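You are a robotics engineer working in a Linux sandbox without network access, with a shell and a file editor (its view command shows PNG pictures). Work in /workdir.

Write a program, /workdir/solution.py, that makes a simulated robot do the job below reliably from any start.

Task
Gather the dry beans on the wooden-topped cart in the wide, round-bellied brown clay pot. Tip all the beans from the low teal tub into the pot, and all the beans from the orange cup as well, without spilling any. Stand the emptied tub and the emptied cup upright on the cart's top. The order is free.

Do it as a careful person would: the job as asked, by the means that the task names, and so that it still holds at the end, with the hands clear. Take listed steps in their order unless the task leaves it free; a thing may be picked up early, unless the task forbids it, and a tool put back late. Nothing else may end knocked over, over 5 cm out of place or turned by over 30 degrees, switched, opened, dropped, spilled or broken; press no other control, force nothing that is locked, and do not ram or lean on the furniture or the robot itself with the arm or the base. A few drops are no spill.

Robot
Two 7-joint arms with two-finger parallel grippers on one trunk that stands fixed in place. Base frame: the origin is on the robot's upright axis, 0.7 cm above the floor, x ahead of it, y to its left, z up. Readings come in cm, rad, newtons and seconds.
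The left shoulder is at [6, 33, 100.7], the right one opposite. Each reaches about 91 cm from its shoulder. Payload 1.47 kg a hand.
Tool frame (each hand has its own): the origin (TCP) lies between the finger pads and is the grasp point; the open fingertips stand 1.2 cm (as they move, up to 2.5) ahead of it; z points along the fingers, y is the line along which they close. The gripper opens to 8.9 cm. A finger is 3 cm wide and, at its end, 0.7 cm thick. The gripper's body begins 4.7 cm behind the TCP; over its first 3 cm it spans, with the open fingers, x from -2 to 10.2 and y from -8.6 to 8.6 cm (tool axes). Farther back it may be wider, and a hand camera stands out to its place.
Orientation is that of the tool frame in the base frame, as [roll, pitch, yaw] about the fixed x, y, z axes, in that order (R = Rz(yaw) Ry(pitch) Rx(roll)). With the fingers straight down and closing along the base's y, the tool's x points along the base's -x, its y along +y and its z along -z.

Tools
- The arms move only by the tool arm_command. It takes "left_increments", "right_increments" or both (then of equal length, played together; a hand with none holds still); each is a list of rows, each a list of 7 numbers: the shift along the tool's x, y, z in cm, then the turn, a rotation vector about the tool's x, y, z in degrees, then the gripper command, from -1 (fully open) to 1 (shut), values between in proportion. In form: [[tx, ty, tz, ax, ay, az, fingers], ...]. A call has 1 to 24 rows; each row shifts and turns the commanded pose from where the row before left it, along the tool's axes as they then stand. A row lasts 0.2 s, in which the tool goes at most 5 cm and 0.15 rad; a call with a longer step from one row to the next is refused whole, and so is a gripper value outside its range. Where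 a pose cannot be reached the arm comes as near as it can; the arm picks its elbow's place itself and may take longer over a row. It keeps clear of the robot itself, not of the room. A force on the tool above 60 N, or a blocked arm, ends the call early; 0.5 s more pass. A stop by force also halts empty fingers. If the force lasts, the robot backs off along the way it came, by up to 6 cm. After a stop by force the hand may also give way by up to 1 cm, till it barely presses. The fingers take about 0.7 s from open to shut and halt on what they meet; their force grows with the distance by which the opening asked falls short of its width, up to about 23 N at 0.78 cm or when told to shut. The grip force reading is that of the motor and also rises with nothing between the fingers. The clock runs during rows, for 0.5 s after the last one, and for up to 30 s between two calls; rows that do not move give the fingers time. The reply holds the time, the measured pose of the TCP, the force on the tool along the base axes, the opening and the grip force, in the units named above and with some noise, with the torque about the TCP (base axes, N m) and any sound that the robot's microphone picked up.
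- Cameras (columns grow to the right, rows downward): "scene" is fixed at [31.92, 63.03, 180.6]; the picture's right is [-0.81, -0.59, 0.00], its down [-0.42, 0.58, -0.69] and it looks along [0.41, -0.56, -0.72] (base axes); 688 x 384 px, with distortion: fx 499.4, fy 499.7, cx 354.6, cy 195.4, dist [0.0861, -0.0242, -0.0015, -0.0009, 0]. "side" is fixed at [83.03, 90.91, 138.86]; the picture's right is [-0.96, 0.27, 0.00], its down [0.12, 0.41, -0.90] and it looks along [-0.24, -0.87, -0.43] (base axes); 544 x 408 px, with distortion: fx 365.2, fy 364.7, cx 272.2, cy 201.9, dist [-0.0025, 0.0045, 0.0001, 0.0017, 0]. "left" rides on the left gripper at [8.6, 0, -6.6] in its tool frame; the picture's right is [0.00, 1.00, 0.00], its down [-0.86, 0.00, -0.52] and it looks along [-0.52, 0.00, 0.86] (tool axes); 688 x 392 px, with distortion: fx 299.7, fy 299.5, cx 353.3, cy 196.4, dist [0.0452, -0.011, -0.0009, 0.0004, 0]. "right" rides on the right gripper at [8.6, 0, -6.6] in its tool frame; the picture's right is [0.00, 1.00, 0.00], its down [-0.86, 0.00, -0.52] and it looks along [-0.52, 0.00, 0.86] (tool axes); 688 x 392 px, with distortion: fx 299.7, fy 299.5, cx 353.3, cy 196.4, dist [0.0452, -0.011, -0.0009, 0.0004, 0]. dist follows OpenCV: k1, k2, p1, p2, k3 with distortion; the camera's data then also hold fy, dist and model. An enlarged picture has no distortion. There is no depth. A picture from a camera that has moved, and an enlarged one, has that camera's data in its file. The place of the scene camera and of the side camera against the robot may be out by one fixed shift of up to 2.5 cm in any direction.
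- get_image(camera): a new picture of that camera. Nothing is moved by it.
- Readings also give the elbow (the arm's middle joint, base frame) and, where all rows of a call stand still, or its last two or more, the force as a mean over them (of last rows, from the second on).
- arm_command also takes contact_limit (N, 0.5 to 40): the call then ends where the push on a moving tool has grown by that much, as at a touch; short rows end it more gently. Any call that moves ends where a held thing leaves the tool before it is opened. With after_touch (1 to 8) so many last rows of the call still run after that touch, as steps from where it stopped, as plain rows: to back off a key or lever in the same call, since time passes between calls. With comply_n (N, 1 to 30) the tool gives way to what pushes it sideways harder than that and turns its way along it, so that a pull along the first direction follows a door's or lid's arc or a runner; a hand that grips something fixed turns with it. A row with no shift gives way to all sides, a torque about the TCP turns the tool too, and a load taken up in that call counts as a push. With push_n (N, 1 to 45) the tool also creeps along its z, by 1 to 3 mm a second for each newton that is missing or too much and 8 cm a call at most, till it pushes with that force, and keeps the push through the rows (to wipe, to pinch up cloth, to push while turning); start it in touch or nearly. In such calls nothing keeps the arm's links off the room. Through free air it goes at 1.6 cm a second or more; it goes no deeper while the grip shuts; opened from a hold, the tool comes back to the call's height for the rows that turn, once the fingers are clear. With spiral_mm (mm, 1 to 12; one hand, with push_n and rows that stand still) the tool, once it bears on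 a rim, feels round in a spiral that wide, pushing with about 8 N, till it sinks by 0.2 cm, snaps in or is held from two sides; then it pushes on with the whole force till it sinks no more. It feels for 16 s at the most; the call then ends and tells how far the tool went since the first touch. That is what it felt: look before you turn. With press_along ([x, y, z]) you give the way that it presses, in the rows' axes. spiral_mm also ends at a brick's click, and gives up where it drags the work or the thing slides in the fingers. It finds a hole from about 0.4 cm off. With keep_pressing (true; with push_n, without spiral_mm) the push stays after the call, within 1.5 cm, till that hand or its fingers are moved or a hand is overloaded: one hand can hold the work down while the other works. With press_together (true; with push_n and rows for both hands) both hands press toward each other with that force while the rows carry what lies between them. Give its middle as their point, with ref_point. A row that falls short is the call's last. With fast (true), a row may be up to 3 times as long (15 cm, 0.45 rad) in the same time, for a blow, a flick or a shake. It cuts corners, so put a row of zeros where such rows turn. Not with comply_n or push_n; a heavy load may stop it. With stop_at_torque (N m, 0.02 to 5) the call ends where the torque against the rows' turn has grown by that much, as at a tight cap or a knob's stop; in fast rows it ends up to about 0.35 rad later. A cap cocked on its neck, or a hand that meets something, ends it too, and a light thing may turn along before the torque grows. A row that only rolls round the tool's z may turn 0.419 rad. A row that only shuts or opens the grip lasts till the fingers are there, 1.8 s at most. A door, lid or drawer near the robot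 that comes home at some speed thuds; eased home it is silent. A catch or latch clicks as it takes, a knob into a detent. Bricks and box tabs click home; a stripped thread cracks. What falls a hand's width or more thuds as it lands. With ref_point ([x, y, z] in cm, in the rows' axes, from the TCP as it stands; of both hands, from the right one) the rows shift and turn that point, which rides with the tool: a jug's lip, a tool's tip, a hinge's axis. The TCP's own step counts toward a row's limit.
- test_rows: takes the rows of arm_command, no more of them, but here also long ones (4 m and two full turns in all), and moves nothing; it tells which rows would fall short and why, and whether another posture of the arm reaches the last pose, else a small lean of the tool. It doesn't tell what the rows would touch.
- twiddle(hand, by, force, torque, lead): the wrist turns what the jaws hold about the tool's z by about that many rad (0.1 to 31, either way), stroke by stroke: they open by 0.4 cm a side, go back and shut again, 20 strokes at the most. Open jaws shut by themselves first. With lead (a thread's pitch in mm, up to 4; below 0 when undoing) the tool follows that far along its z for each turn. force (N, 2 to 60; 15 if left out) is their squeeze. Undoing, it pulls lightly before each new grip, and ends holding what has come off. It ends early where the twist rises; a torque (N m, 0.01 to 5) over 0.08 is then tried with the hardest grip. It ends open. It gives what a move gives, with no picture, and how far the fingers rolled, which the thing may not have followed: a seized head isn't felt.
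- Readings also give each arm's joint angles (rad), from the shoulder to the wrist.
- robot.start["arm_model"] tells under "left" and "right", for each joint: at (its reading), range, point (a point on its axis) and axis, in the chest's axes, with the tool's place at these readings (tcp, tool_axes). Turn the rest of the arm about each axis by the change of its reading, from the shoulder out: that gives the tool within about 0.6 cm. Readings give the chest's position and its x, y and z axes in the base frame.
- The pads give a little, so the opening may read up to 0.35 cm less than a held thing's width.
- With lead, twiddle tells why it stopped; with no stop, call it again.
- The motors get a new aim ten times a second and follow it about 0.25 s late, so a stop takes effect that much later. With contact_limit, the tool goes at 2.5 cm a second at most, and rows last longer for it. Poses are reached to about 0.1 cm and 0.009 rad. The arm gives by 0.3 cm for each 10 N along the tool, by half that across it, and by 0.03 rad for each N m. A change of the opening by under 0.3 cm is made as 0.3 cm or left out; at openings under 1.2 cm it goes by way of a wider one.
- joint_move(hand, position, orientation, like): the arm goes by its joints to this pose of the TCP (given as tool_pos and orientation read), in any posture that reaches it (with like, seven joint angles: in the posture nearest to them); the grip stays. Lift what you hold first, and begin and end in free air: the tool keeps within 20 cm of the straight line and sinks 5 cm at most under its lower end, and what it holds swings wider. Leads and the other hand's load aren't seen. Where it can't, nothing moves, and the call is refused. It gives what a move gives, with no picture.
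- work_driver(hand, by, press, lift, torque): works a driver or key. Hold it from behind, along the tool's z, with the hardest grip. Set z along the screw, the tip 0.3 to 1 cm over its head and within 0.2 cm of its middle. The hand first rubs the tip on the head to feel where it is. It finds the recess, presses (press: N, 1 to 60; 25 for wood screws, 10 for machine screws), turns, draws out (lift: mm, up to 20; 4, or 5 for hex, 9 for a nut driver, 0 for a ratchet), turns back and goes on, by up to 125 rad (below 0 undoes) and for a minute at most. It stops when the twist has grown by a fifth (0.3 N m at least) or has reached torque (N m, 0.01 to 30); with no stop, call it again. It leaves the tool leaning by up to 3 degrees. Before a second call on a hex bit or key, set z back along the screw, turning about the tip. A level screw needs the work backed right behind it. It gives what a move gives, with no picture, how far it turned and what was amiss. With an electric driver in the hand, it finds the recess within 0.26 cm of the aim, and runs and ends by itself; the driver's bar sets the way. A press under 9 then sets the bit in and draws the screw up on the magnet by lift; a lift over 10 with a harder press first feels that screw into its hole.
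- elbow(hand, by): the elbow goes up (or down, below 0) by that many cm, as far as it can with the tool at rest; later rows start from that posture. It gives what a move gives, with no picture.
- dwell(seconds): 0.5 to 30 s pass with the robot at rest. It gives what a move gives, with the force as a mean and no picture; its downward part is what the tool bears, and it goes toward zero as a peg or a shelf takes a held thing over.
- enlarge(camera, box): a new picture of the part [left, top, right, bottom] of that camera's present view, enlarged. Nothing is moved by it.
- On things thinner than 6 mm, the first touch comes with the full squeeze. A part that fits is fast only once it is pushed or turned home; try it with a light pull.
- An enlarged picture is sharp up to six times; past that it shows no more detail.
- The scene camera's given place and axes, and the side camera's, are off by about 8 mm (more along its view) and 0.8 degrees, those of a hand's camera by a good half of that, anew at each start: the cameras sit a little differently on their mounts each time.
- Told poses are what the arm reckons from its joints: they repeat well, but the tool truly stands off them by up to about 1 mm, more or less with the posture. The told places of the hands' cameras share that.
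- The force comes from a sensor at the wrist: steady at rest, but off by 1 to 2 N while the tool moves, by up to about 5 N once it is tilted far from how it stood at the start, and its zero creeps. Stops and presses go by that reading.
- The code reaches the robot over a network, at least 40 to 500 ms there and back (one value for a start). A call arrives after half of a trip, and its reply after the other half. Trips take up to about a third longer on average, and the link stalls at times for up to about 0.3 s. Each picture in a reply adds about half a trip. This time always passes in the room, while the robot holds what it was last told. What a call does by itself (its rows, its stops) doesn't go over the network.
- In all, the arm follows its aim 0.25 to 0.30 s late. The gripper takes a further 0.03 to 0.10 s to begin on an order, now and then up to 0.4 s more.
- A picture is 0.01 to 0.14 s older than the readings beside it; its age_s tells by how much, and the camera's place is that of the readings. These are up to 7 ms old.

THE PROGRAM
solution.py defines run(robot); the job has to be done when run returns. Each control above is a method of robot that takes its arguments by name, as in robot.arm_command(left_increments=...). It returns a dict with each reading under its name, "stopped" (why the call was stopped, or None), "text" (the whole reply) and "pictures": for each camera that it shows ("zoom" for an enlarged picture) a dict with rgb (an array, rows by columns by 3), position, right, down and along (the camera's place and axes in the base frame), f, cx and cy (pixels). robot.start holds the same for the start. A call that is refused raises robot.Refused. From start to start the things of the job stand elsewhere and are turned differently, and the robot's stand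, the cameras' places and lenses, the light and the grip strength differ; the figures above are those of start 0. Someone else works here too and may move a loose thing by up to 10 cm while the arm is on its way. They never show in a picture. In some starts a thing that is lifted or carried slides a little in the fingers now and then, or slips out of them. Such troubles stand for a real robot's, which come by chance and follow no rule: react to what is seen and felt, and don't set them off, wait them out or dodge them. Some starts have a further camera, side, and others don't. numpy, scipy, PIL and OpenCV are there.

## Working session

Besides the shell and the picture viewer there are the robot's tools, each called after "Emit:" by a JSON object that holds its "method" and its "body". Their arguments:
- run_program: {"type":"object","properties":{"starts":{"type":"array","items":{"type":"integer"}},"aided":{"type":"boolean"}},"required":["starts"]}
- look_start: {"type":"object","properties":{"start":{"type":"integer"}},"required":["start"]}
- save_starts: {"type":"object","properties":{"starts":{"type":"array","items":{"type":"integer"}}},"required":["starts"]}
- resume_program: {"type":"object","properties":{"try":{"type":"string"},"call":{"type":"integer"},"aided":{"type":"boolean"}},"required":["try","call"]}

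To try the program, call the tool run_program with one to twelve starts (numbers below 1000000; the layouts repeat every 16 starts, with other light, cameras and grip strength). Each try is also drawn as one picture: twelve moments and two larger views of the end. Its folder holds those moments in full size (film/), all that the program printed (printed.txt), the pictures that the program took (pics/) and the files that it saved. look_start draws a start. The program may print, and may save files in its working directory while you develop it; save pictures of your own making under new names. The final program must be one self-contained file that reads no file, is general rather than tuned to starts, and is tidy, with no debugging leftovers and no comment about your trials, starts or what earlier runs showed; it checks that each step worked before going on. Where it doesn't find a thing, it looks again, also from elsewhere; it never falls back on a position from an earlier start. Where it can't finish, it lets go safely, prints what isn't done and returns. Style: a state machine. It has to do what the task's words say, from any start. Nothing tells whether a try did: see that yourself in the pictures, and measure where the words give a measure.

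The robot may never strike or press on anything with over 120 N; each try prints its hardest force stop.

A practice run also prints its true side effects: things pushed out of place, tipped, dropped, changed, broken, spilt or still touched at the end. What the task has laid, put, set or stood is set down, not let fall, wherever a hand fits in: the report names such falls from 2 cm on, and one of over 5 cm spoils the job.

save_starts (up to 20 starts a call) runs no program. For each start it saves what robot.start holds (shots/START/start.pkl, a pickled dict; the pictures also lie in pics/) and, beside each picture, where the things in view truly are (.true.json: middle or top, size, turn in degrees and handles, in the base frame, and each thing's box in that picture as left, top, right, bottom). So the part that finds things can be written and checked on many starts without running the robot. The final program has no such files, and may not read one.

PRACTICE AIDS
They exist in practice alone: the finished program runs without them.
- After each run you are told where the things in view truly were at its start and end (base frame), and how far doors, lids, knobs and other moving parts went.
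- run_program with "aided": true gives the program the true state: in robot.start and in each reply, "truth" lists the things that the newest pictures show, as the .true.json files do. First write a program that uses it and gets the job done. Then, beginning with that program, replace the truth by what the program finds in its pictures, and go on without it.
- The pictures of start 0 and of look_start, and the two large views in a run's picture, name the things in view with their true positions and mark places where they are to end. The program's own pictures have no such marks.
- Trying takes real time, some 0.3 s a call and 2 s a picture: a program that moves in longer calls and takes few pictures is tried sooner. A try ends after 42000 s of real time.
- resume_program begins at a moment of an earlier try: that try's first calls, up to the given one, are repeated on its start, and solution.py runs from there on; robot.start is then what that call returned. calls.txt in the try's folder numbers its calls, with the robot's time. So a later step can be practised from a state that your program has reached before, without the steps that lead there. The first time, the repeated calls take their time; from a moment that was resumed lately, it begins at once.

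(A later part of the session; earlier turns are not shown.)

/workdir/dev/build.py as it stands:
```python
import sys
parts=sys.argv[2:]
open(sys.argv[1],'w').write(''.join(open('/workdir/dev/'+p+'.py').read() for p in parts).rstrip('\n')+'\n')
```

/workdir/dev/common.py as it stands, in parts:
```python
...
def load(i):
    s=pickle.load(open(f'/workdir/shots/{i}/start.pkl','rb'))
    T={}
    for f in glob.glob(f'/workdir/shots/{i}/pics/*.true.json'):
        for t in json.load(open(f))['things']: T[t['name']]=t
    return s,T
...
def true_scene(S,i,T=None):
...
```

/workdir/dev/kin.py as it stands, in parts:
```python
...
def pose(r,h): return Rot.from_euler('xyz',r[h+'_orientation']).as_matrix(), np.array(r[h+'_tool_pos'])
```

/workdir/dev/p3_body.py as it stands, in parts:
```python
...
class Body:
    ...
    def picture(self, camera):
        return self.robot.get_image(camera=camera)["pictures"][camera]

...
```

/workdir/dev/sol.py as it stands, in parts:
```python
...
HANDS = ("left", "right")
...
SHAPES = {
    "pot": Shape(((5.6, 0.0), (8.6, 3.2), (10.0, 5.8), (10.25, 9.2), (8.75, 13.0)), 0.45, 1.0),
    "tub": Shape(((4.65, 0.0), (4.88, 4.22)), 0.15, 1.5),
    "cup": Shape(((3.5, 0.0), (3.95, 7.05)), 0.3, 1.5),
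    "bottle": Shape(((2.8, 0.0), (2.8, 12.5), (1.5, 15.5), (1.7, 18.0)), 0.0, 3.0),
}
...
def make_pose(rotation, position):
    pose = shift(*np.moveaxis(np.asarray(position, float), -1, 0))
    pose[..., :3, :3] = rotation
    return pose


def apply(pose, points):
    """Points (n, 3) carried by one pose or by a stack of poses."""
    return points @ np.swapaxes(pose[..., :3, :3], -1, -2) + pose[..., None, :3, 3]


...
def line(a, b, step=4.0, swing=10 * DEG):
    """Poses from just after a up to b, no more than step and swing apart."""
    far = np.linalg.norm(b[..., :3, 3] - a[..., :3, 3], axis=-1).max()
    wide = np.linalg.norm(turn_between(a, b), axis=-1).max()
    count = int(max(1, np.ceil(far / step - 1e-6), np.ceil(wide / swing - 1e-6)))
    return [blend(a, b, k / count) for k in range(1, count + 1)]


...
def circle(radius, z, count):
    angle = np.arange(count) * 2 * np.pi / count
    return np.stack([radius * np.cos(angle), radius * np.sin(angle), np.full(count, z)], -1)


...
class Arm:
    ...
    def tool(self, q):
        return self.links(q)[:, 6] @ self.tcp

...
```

View /workdir/pics/a.png

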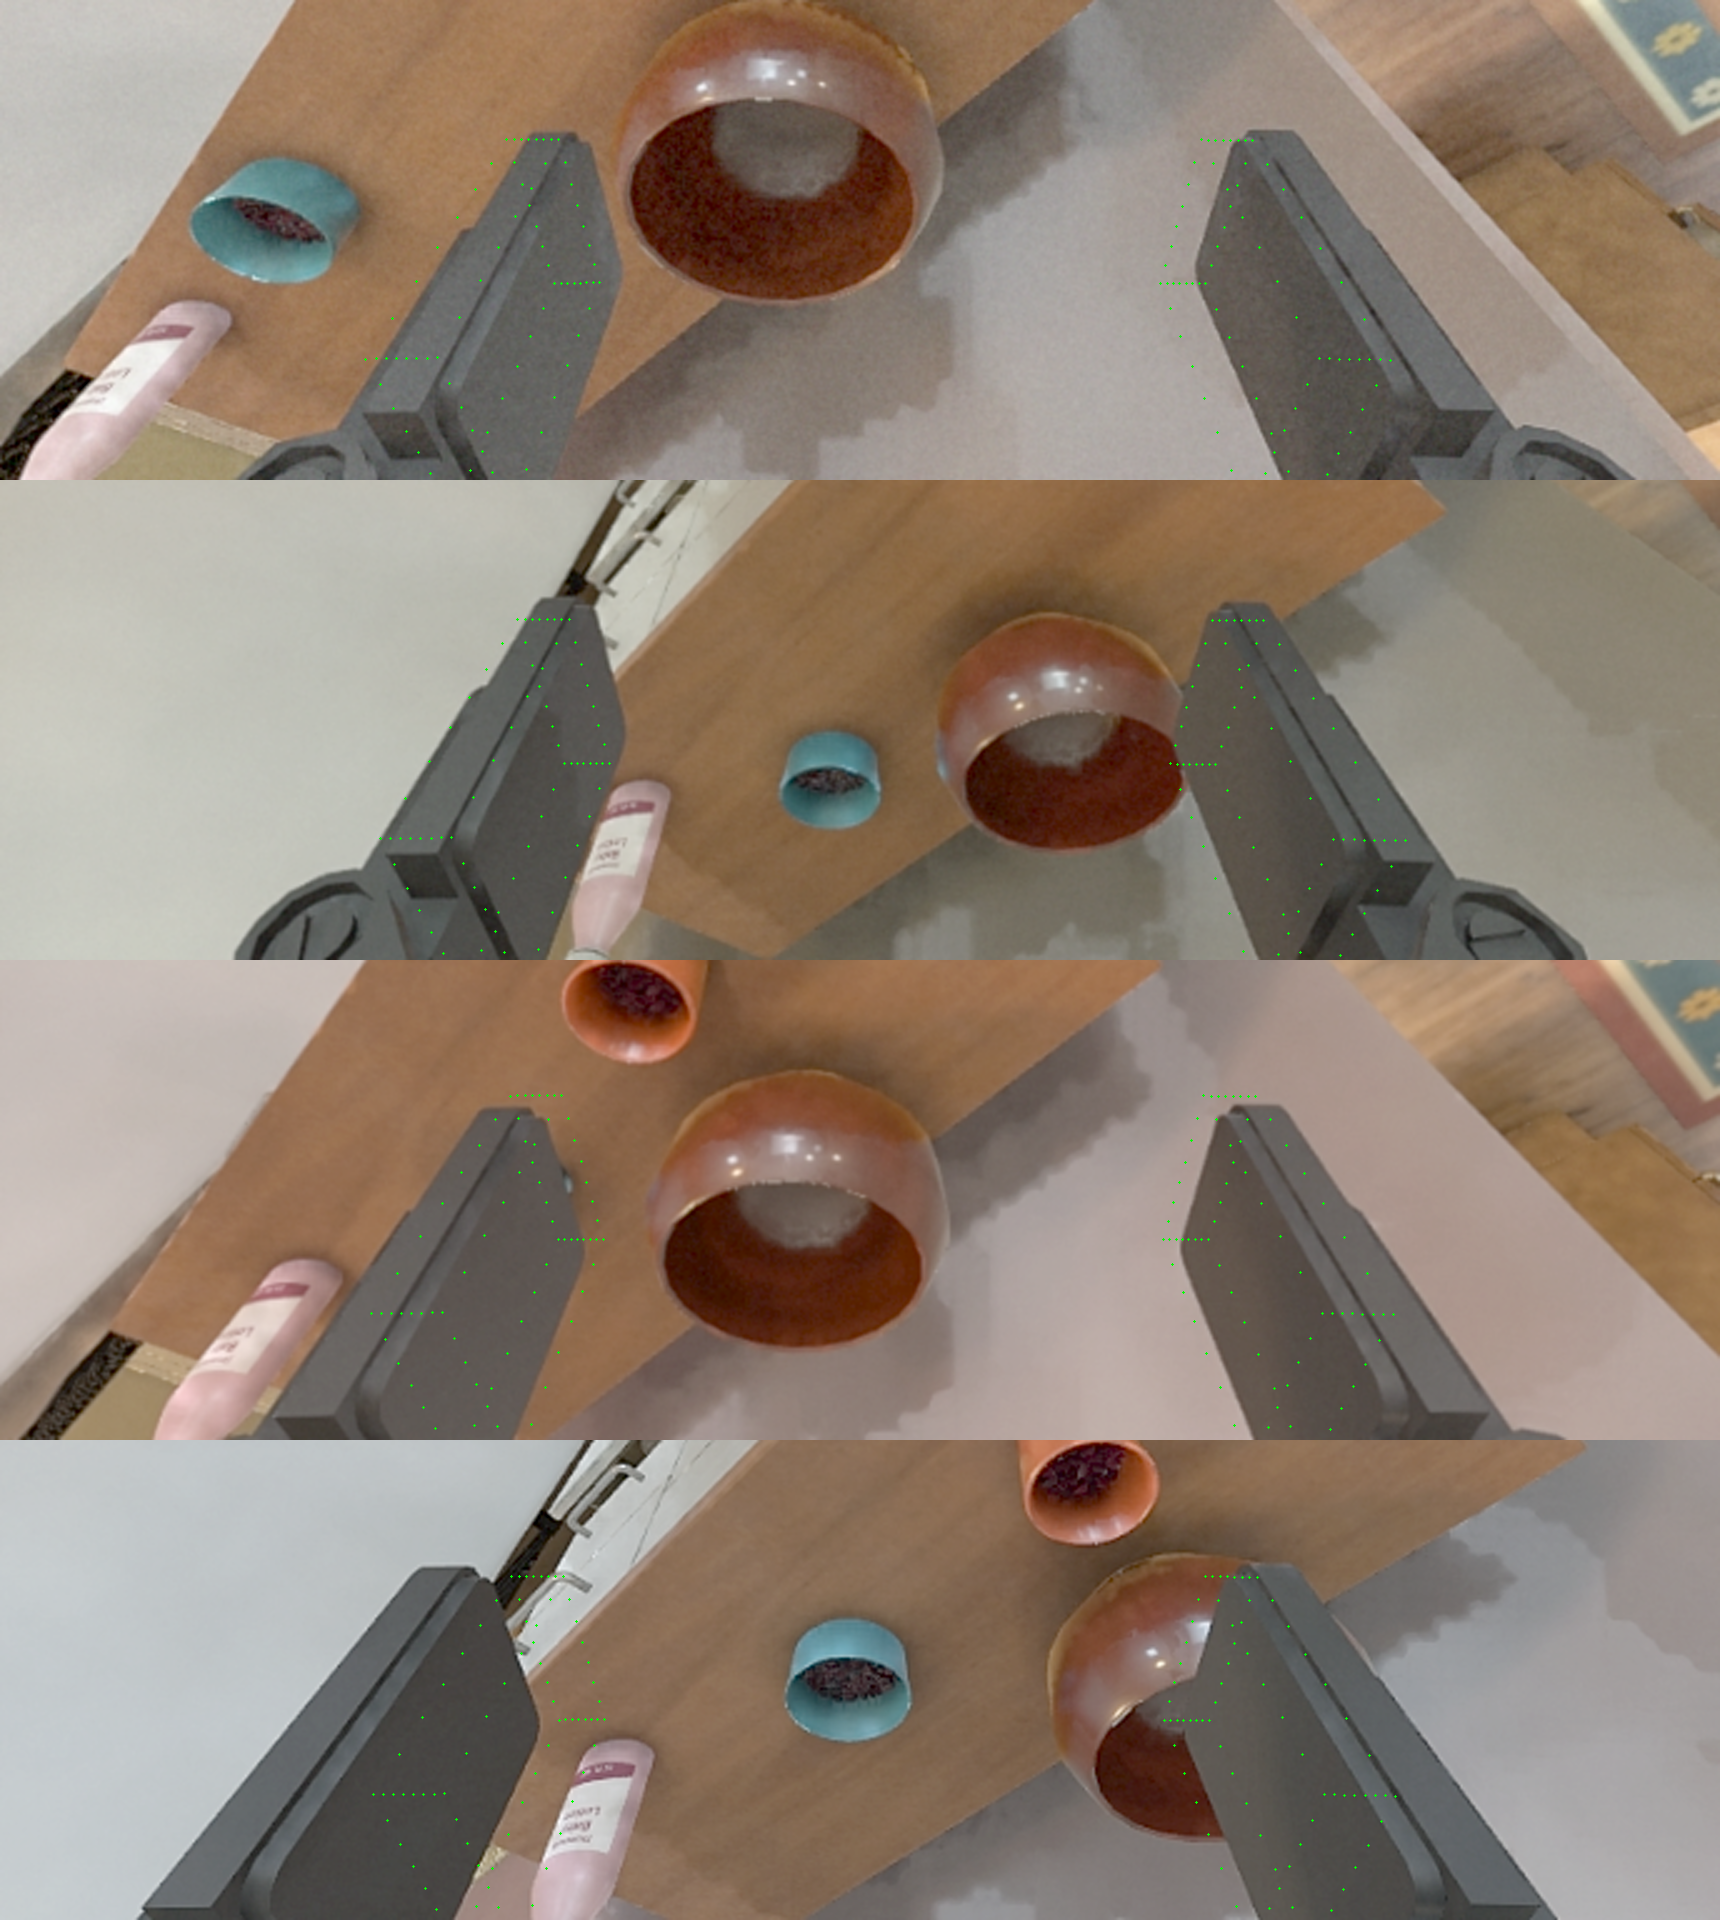

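```bash
cd /workdir/dev; cat > v0.py <<'E'
from sol import *
def tones(rgb):
    red, green, blue = cv2.split(np.log(cv2.GaussianBlur(np.asarray(rgb, np.float32), (0, 0), 0.7) + 6))
    return cv2.merge([(red + green) / 2, red - green, green - blue])
class View:
    def __init__(self, picture):
        axes = np.array([picture["right"], picture["down"], picture["along"]]).T
        self.pose = make_pose(Rotation.from_matrix(axes).as_matrix(), picture["position"])
        self.focal = np.array([picture["f"], picture.get("fy", picture["f"])])
        self.centre = np.array([picture["cx"], picture["cy"]])
        self.lens = np.array(picture.get("dist", np.zeros(5)))
        self.tone = tones(picture["rgb"]); self.rgb=np.array(picture['rgb'])
    @property
    def eye(self): return self.pose[:3, 3]
    def project(self, points):
        seen = (points - self.eye) @ self.pose[:3, :3]
        x, y = np.moveaxis(seen[..., :2] / np.maximum(seen[..., 2:], 0.1), -1, 0)
        k1, k2, p1, p2, k3 = self.lens
        square = np.minimum(x * x + y * y, 2.0)
        gain = 1 + square * (k1 + square * (k2 + square * k3))
        bent = np.stack([x * gain + 2 * p1 * x * y + p2 * (square + 2 * x * x),
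                         y * gain + 2 * p2 * x * y + p1 * (square + 2 * y * y)], -1)
        return np.where(square[..., None] < 2.0, bent * self.focal + self.centre, -99.0)
def sample(image, pixels):
    flat = np.asarray(pixels, np.float32).reshape(-1, pixels.shape[-2], 2)
    out=np.concatenate([cv2.remap(image, flat[k:k+30000], None, cv2.INTER_LINEAR, borderValue=(np.nan,) * 4) for k in range(0,len(flat),30000)])
    return out.reshape(pixels.shape[:-1] + image.shape[2:])
def tool_of(s,h):
    return make_pose(Rotation.from_euler('xyz',s[h+'_orientation']).as_matrix(),s[h+'_tool_pos'])
E
cat > f2.py <<'E'
from common import load,Image,pickle
from v0 import *
import time
EDG=np.array([[(1.5,5.2,-1.8),(1.5,5.2,-.5),(0,1,0)],[(1.5,5.14,0),(1.5,5.14,1.1),(0,1,0)],[(1.5,5.05,1.2),(1.5,4.6,1.2),(0,0,1)],[(1.0,4.44,1.15),(-1.0,4.44,1.15),(0,-1,0)],[(-1.5,4.44,.7),(-1.5,4.44,-2),(0,-1,0)]],float)
CNT=[4,4,5,8,8]
def model(E):
    P=np.concatenate([np.linspace(e[0],e[1],c) for e,c in zip(E,CNT)]); N=np.concatenate([np.tile(e[2],(c,1)) for e,c in zip(E,CNT)])
    return np.concatenate([P,P*[1,-1,1]]),np.concatenate([N,N*[1,-1,1]])
def calib(v,tool,E=EDG):
    P,N=model(E); P=apply(tool,P); N=N@tool[:3,:3].T
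    best=np.zeros(3)
    for step,n,gap in ((.15,11,.12),(.04,5,.06)):
        g=best+step*(np.mgrid[-n:n+1,-n:n+1,-n:n+1].reshape(3,-1).T)@v.pose[:3,:3].T*1.0
        a=sample(v.tone,v.project(P-g[:,None]-gap*N)); b=sample(v.tone,v.project(P-g[:,None]+gap*N))
        d=b-a; c=np.tanh(np.linalg.norm(d[...,1:],axis=-1)*1.5+np.maximum(d[...,0],-.3*d[...,0])*1.5)
        sc=np.nan_to_num(c,nan=.3).mean(1); best=g[sc.argmax()]
    return best,sc.max()
if __name__=='__main__':
  ims=[];R=[]
  for i in range(76):
    s,T=load(i)
    for h in HANDS:
        v=View(s['pictures'][h]); tool=tool_of(s,h); t0=time.time(); b,sc=calib(v,tool); R.append([i,*(b@v.pose[:3,:3]),sc,time.time()-t0,*(b@tool[:3,:3])])
        v.pose[:3,3]+=b
        im=(255*(v.rgb/255.)**.55).astype(np.uint8); im=cv2.resize(im,None,fx=2,fy=2)
        for q in v.project(apply(tool,model(EDG)[0])): cv2.circle(im,tuple(((q+.5)*2-.5).round().astype(int).tolist()),1,(0,255,0),-1)
        ims.append(np.hstack([im[440:,280:560],im[440:,920:1200]]))
  R=np.array(R); np.set_printoptions(precision=2,suppress=True); print(R.mean(0),R.std(0),R.min(0),R.max(0),sep='\n')
  o=np.argsort(R[:,4])[:12]; print(R[o,:5])
  Image.fromarray(np.vstack([np.hstack([ims[k] for k in o[j:j+3]]) for j in range(0,12,3)])).save('/workdir/pics/a.png')
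E
python3 build.py sol.py p0_head p2_plan; python3 f2.py
```

```text
[37.5   0.   -0.02  0.24  0.69  0.14 -0.1   0.    0.22]
[21.94  0.3   0.27  0.49  0.05  0.01  0.32  0.3   0.46]
[ 0.   -0.79 -0.6  -1.09  0.57  0.13 -1.13 -0.79 -0.9 ]
[75.    0.79  0.94  1.53  0.81  0.2   0.77  0.79  1.29]
[[65.    0.3   0.    0.04  0.57]
 [11.   -0.41 -0.3   0.68  0.58]
 [ 1.   -0.64  0.04 -0.11  0.59]
 [25.    0.22 -0.52  0.26  0.59]
 [13.   -0.79 -0.15  0.22  0.59]
 [33.   -0.53 -0.26 -0.38  0.6 ]
 [16.    0.41 -0.3  -0.79  0.6 ]
 [73.    0.08  0.18  0.65  0.61]
 [27.   -0.07 -0.45 -0.26  0.61]
 [55.    0.15 -0.11 -0.68  0.61]
 [47.   -0.34 -0.26  0.07  0.61]
 [ 4.   -0.11 -0.38  0.12  0.62]]
```

View /workdir/pics/a.png

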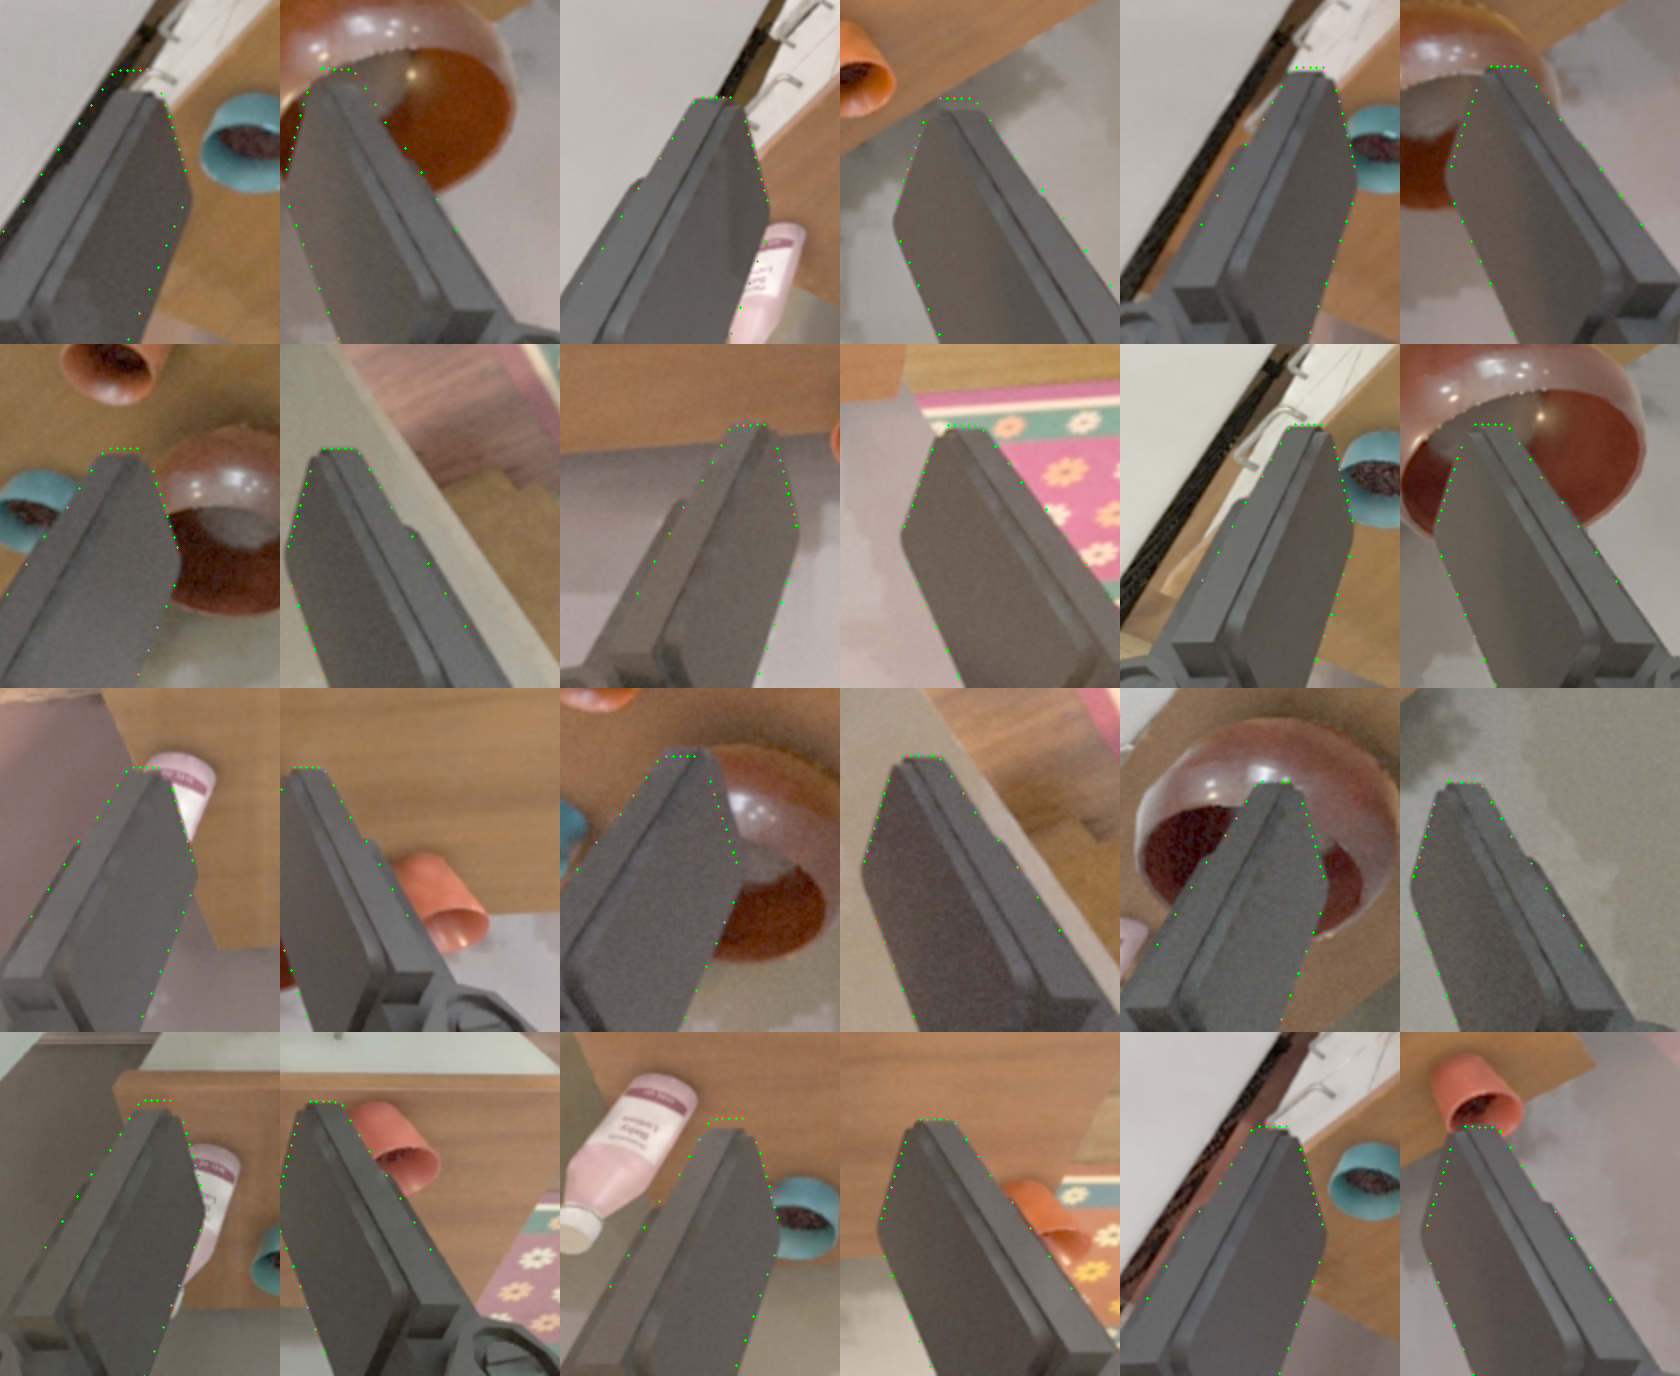

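```bash
cd /workdir/dev; cat > f3.py <<'E'
from f2 import *
from scipy.sparse import lil_matrix
np.set_printoptions(precision=3,suppress=True,linewidth=160)
# geometry parameters
def geo(g):
    yo2,yo1,zt,xu,zi,xl,yi=g
    E=np.array([[(xu,yo2,-2.0),(xu,yo2,-.6)],[(xu,yo1,0.1),(xu,yo1,zt-.1)],[(xu,yo1-.08,zt),(xu,yi+.25,zt)],[(1.0,yi,zi),(-1.0,yi,zi)],[(xl,yi,.6),(xl,yi,-1.8)]],float)
    P=np.concatenate([np.linspace(e[0],e[1],c) for e,c in zip(E,CNT)]); D=np.concatenate([np.tile((e[1]-e[0])/np.linalg.norm(e[1]-e[0]),(c,1)) for e,c in zip(E,CNT)])
    return np.concatenate([P,P*[1,-1,1]]),np.concatenate([D,-D*[1,-1,1]])
def mv(x): return make_pose(Rotation.from_rotvec(x[3:]).as_matrix(),x[:3])
def match(v,P,D,span):
    at=v.project(P); al=v.project(P+.02*D)-at; n=al[:,::-1]*[-1,1]/np.linalg.norm(al,axis=1,keepdims=True)
    st=np.arange(-span-1,span+1.01,.25)
    pr=sample(v.rgb.astype(np.float32),at[:,None]+st[:,None]*n[:,None]); d=np.linalg.norm(pr[:,8:]-pr[:,:-8],axis=-1); d=np.nan_to_num(d)
    k=d.argmax(1); return at+st[4:-4][k][:,None]*n,n,np.tanh(d.max(1)/25)
V=[];X=[]
for i in range(76):
    s,T=load(i)
    for h in HANDS:
        v=View(s['pictures'][h]); tool=tool_of(s,h); b,sc=calib(v,tool); v.pose=np.linalg.inv(tool)@v.pose; v.p0=v.pose.copy(); V.append(v); X.append([*(b@tool[:3,:3]@v.pose[:3,:3]),0,0,0])
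X=np.array(X); g=np.array([5.25,5.14,1.2,1.5,1.15,-1.5,4.44]); g0=g.copy()
SP=np.array([.3,.3,.5,.005,.005,.005])
for it,span in enumerate((8,6,5,4,3,3,3)):
    P,D=geo(g); M=[]
    for v,x in zip(V,X): v.pose=v.p0@mv(x); M.append(match(v,P,D,span))
    def res(z):
        P,_=geo(z[:7]); o=[]
        for v,x,(q,n,w) in zip(V,z[7:].reshape(-1,6),M):
            v.pose=v.p0@mv(x); r=((v.project(P)-q)*n).sum(1)/.7; o.append(np.r_[w*np.sign(r)*np.sqrt(np.log1p(r*r)),x/SP])
        return np.r_[np.concatenate(o),(z[:7]-g0)/[.1,.1,.1,.03,.1,.03,.02]]
    m=len(P)+6; S=lil_matrix((m*len(V)+7,7+6*len(V))); S[:,:7]=1
    for k in range(len(V)): S[k*m:(k+1)*m,7+6*k:13+6*k]=1
    r=least_squares(res,np.r_[g,X.ravel()],jac_sparsity=S,x_scale=np.r_[[.01]*7,np.tile(SP,len(V))],max_nfev=12); g=r.x[:7]; X=r.x[7:].reshape(-1,6)
    print(g,X.mean(0),X.std(0),r.cost)
F=r.fun[:-7].reshape(len(V),m)[:,:-6]; print(F.mean(0).reshape(2,-1).round(1)); print(np.sort((F**2).mean(1))[-10:],np.median((F**2).mean(1)))
pickle.dump((g,X),open('/tmp/fing.pkl','wb'))
E
time python3 f3.py
```

```text
[ 5.375  5.275  1.185  1.42   1.093 -1.435  4.441] [ 0.001 -0.017  0.078  0.     0.001  0.   ] [0.266 0.254 0.499 0.002 0.003 0.005] 1914.6532321810394
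[ 5.37   5.273  1.132  1.432  1.044 -1.422  4.438] [-0.    -0.     0.037  0.     0.001  0.   ] [0.265 0.253 0.499 0.002 0.003 0.005] 1700.4384902690101
[ 5.361  5.264  1.12   1.441  1.048 -1.428  4.44 ] [0.    0.002 0.039 0.    0.001 0.   ] [0.266 0.254 0.499 0.002 0.003 0.005] 1577.2400928605648
[ 5.358  5.262  1.119  1.443  1.048 -1.43   4.44 ] [-0.     0.002  0.04   0.     0.001  0.   ] [0.267 0.253 0.5   0.002 0.003 0.005] 1448.7817788384077
[ 5.358  5.261  1.118  1.444  1.049 -1.43   4.44 ] [-0.001  0.002  0.04   0.     0.001  0.   ] [0.266 0.253 0.499 0.002 0.003 0.005] 1329.7933007850822
[ 5.358  5.261  1.118  1.444  1.048 -1.429  4.44 ] [0.    0.002 0.04  0.    0.001 0.   ] [0.267 0.253 0.499 0.002 0.003 0.005] 1328.1034265812814
[ 5.359  5.262  1.119  1.442  1.047 -1.428  4.439] [-0.001  0.002  0.04   0.     0.001  0.   ] [0.266 0.253 0.499 0.002 0.003 0.005] 1328.2827566962
[[-0.2 -0.1  0.1  0.3 -0.1 -0.1 -0.   0.2 -0.  -0.  -0.1  0.1  0.1 -0.  -0.  -0.  -0.  -0.   0.  -0.1 -0.1 -0.1 -0.1 -0.   0.   0.   0.1  0.1  0.1]
 [-0.1 -0.  -0.   0.2 -0.1 -0.1 -0.1  0.   0.  -0.1 -0.1  0.  -0.  -0.1 -0.1 -0.1 -0.1 -0.   0.  -0.   0.   0.   0.  -0.1 -0.  -0.1 -0.1 -0.1 -0. ]]
[0.423 0.433 0.434 0.454 0.463 0.482 0.512 0.595 0.615 0.855] 0.20012499586908064
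real	0m42.040s
user	0m35.143s
sys	0m3.819s
```

```bash
cd /workdir/dev; cat > c1.py <<'E'
from common import load,Image,pickle,true_scene
from v0 import *
import sol
np.set_printoptions(precision=2,suppress=True,linewidth=160)
g,X=pickle.load(open('/tmp/fing.pkl','rb'))
def mv(x): return make_pose(Rotation.from_rotvec(x[3:]).as_matrix(),x[:3])
R=[];O={n:[] for n in('tub','cup','pot','bottle')}
for i in range(76):
    s,T=load(i); sc=true_scene(sol,i,T)
    if sc is None: continue
    for c,p in s['pictures'].items():
        v=View(p)
        if c in HANDS: v.pose=v.pose@mv(X[2*i+HANDS.index(c)])
        G=np.stack(np.meshgrid(np.arange(-42,43,2.),np.arange(-17,18,2.),[0]),-1).reshape(-1,3)
        t=sample(v.tone,v.project(apply(sc.cart,G))[None])[0]; t=t[(t[:,1]>.15)]
        if len(t)<30: continue
        m=np.median(t,0); R.append([*m,*(1.48*np.median(abs(t-m),0))])
        if c in HANDS:
            for n,f in sc.feet.items():
                sh=SHAPES[n]; P=np.concatenate([circle(r*.95,z,24) for r,z in np.linspace(sh.outline[0] if n!='pot' else sh.outline[2],sh.outline[-1],6)[2:-1]])+f
                t=sample(v.tone,v.project(P)[None])[0]; t=t[np.isfinite(t[:,0])]; O[n].append(t-m)
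R=np.array(R); print(np.percentile(R,[0,2,10,50,90,98,100],axis=0))
from PIL import ImageDraw
W=Image.new('RGB',(1600,800),'white'); d=ImageDraw.Draw(W)
for k in np.arange(-2,2.1,.5):
    for o in(0,800): d.line([o+400+k*200,0,o+400+k*200,800],fill='#ccc' if k else 'black'); d.line([o,400-k*200,o+800,400-k*200],fill='#ccc' if k else 'black')
for n,col in(('pot','brown'),('tub','teal'),('cup','orange'),('bottle','magenta')):
    for l,a,b in np.concatenate(O[n]): d.point([400+a*200,400-b*200],fill=col); d.point([1200+a*200,400-l*200],fill=col)
W.save('/workdir/pics/a.png')
E
python3 c1.py
```

```text
[[3.93 0.27 0.29 0.09 0.02 0.03]
 [4.01 0.33 0.34 0.1  0.02 0.04]
 [4.12 0.38 0.4  0.13 0.02 0.04]
 [4.29 0.47 0.51 0.18 0.03 0.07]
 [4.46 0.54 0.67 0.28 0.05 0.11]
 [4.52 0.59 0.77 0.39 0.08 0.17]
 [4.66 0.64 0.87 0.56 0.19 0.27]]Traceback (most recent call last):
  File "/workdir/dev/c1.py", line 28, in <module>
    for l,a,b in np.concatenate(O[n]): d.point([400+a*200,400-b*200],fill=col); d.point([1200+a*200,400-l*200],fill=col)
                 ~~~~~~~~~~~~~~^^^^^^
ValueError: need at least one array to concatenate
```

View /workdir/pics/a.png

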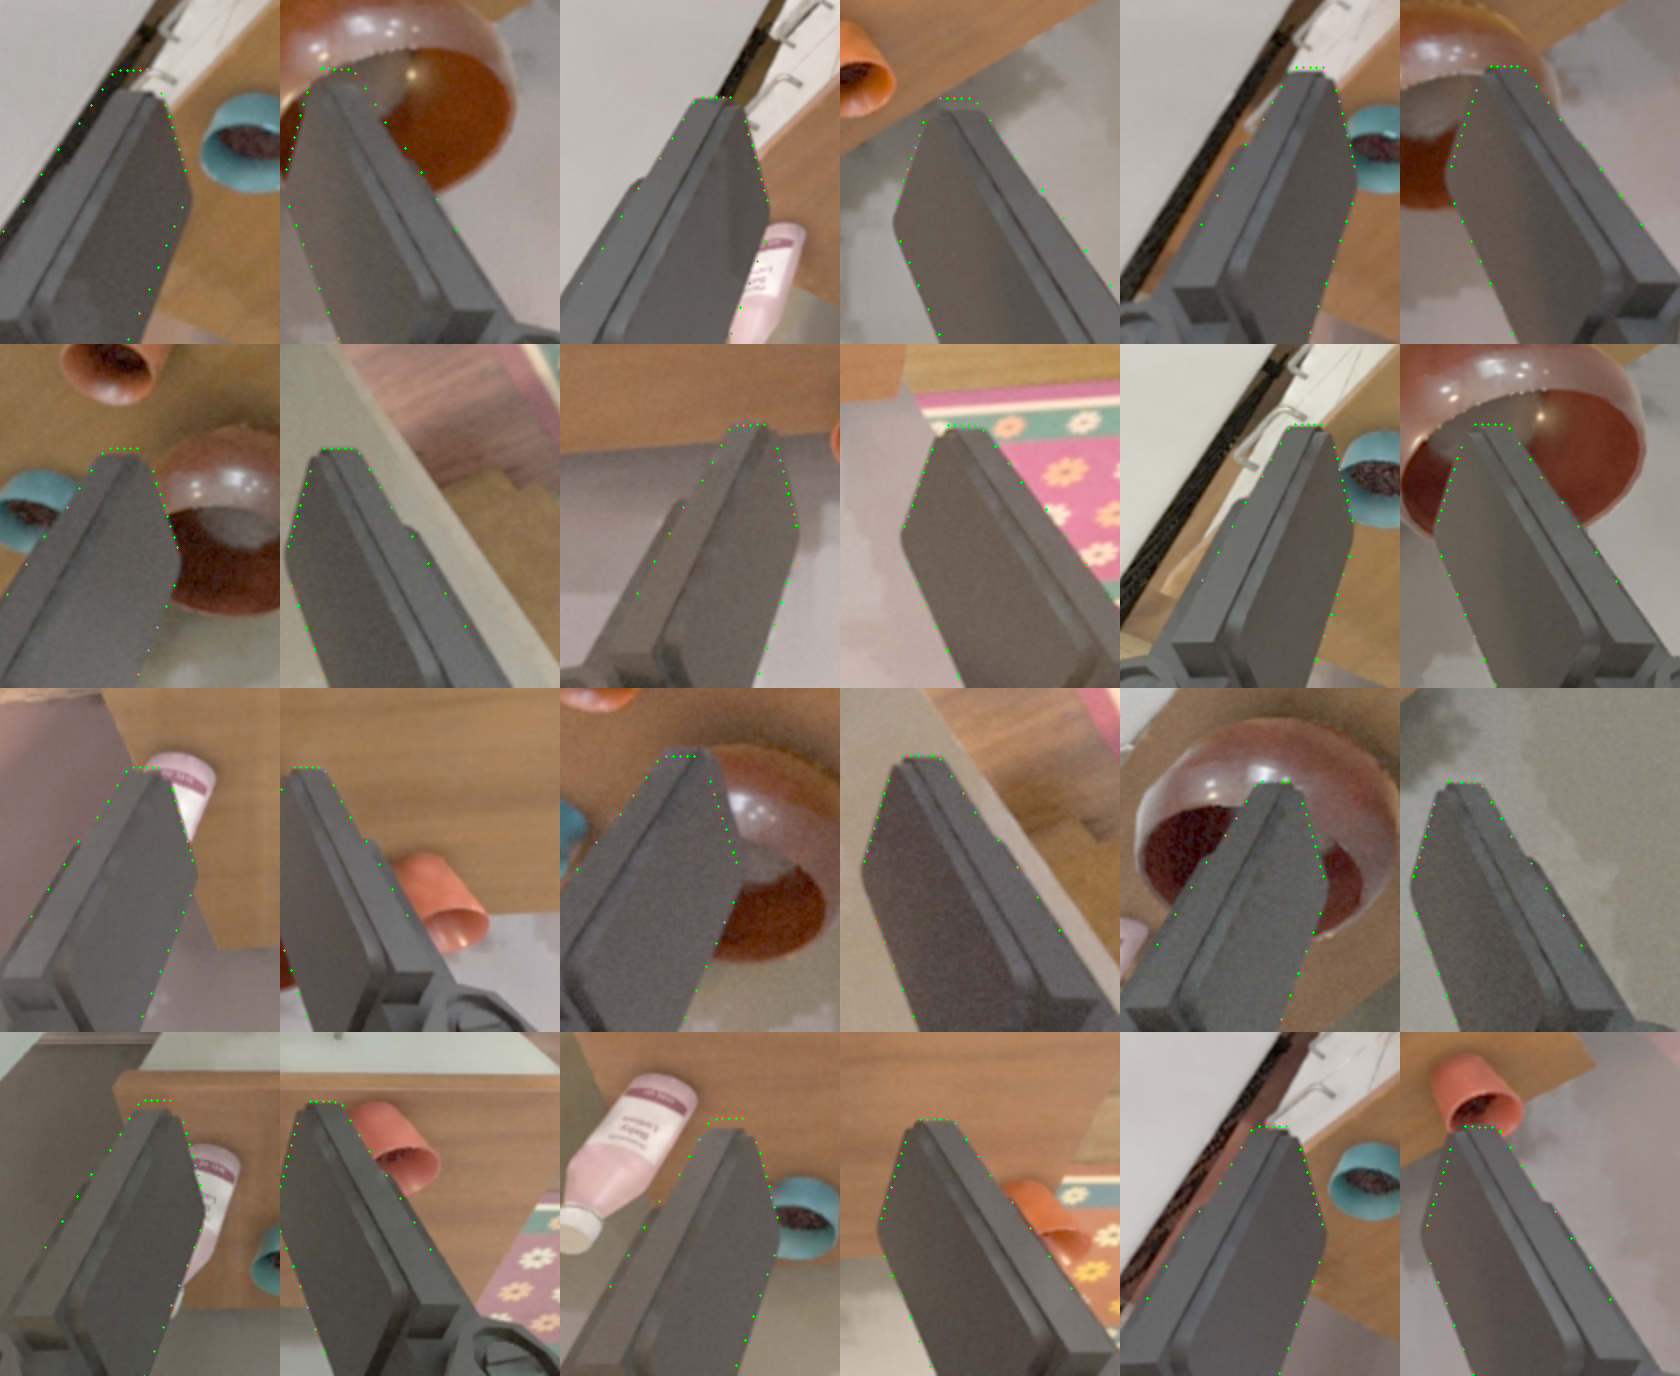

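```bash
cd /workdir/dev; sed -i "s/,('bottle','magenta'))/)/; s/W.save(/W.resize((1200,600),Image.LANCZOS).save(/" c1.py; python3 c1.py >/dev/null && echo ok
```

```text
ok
```

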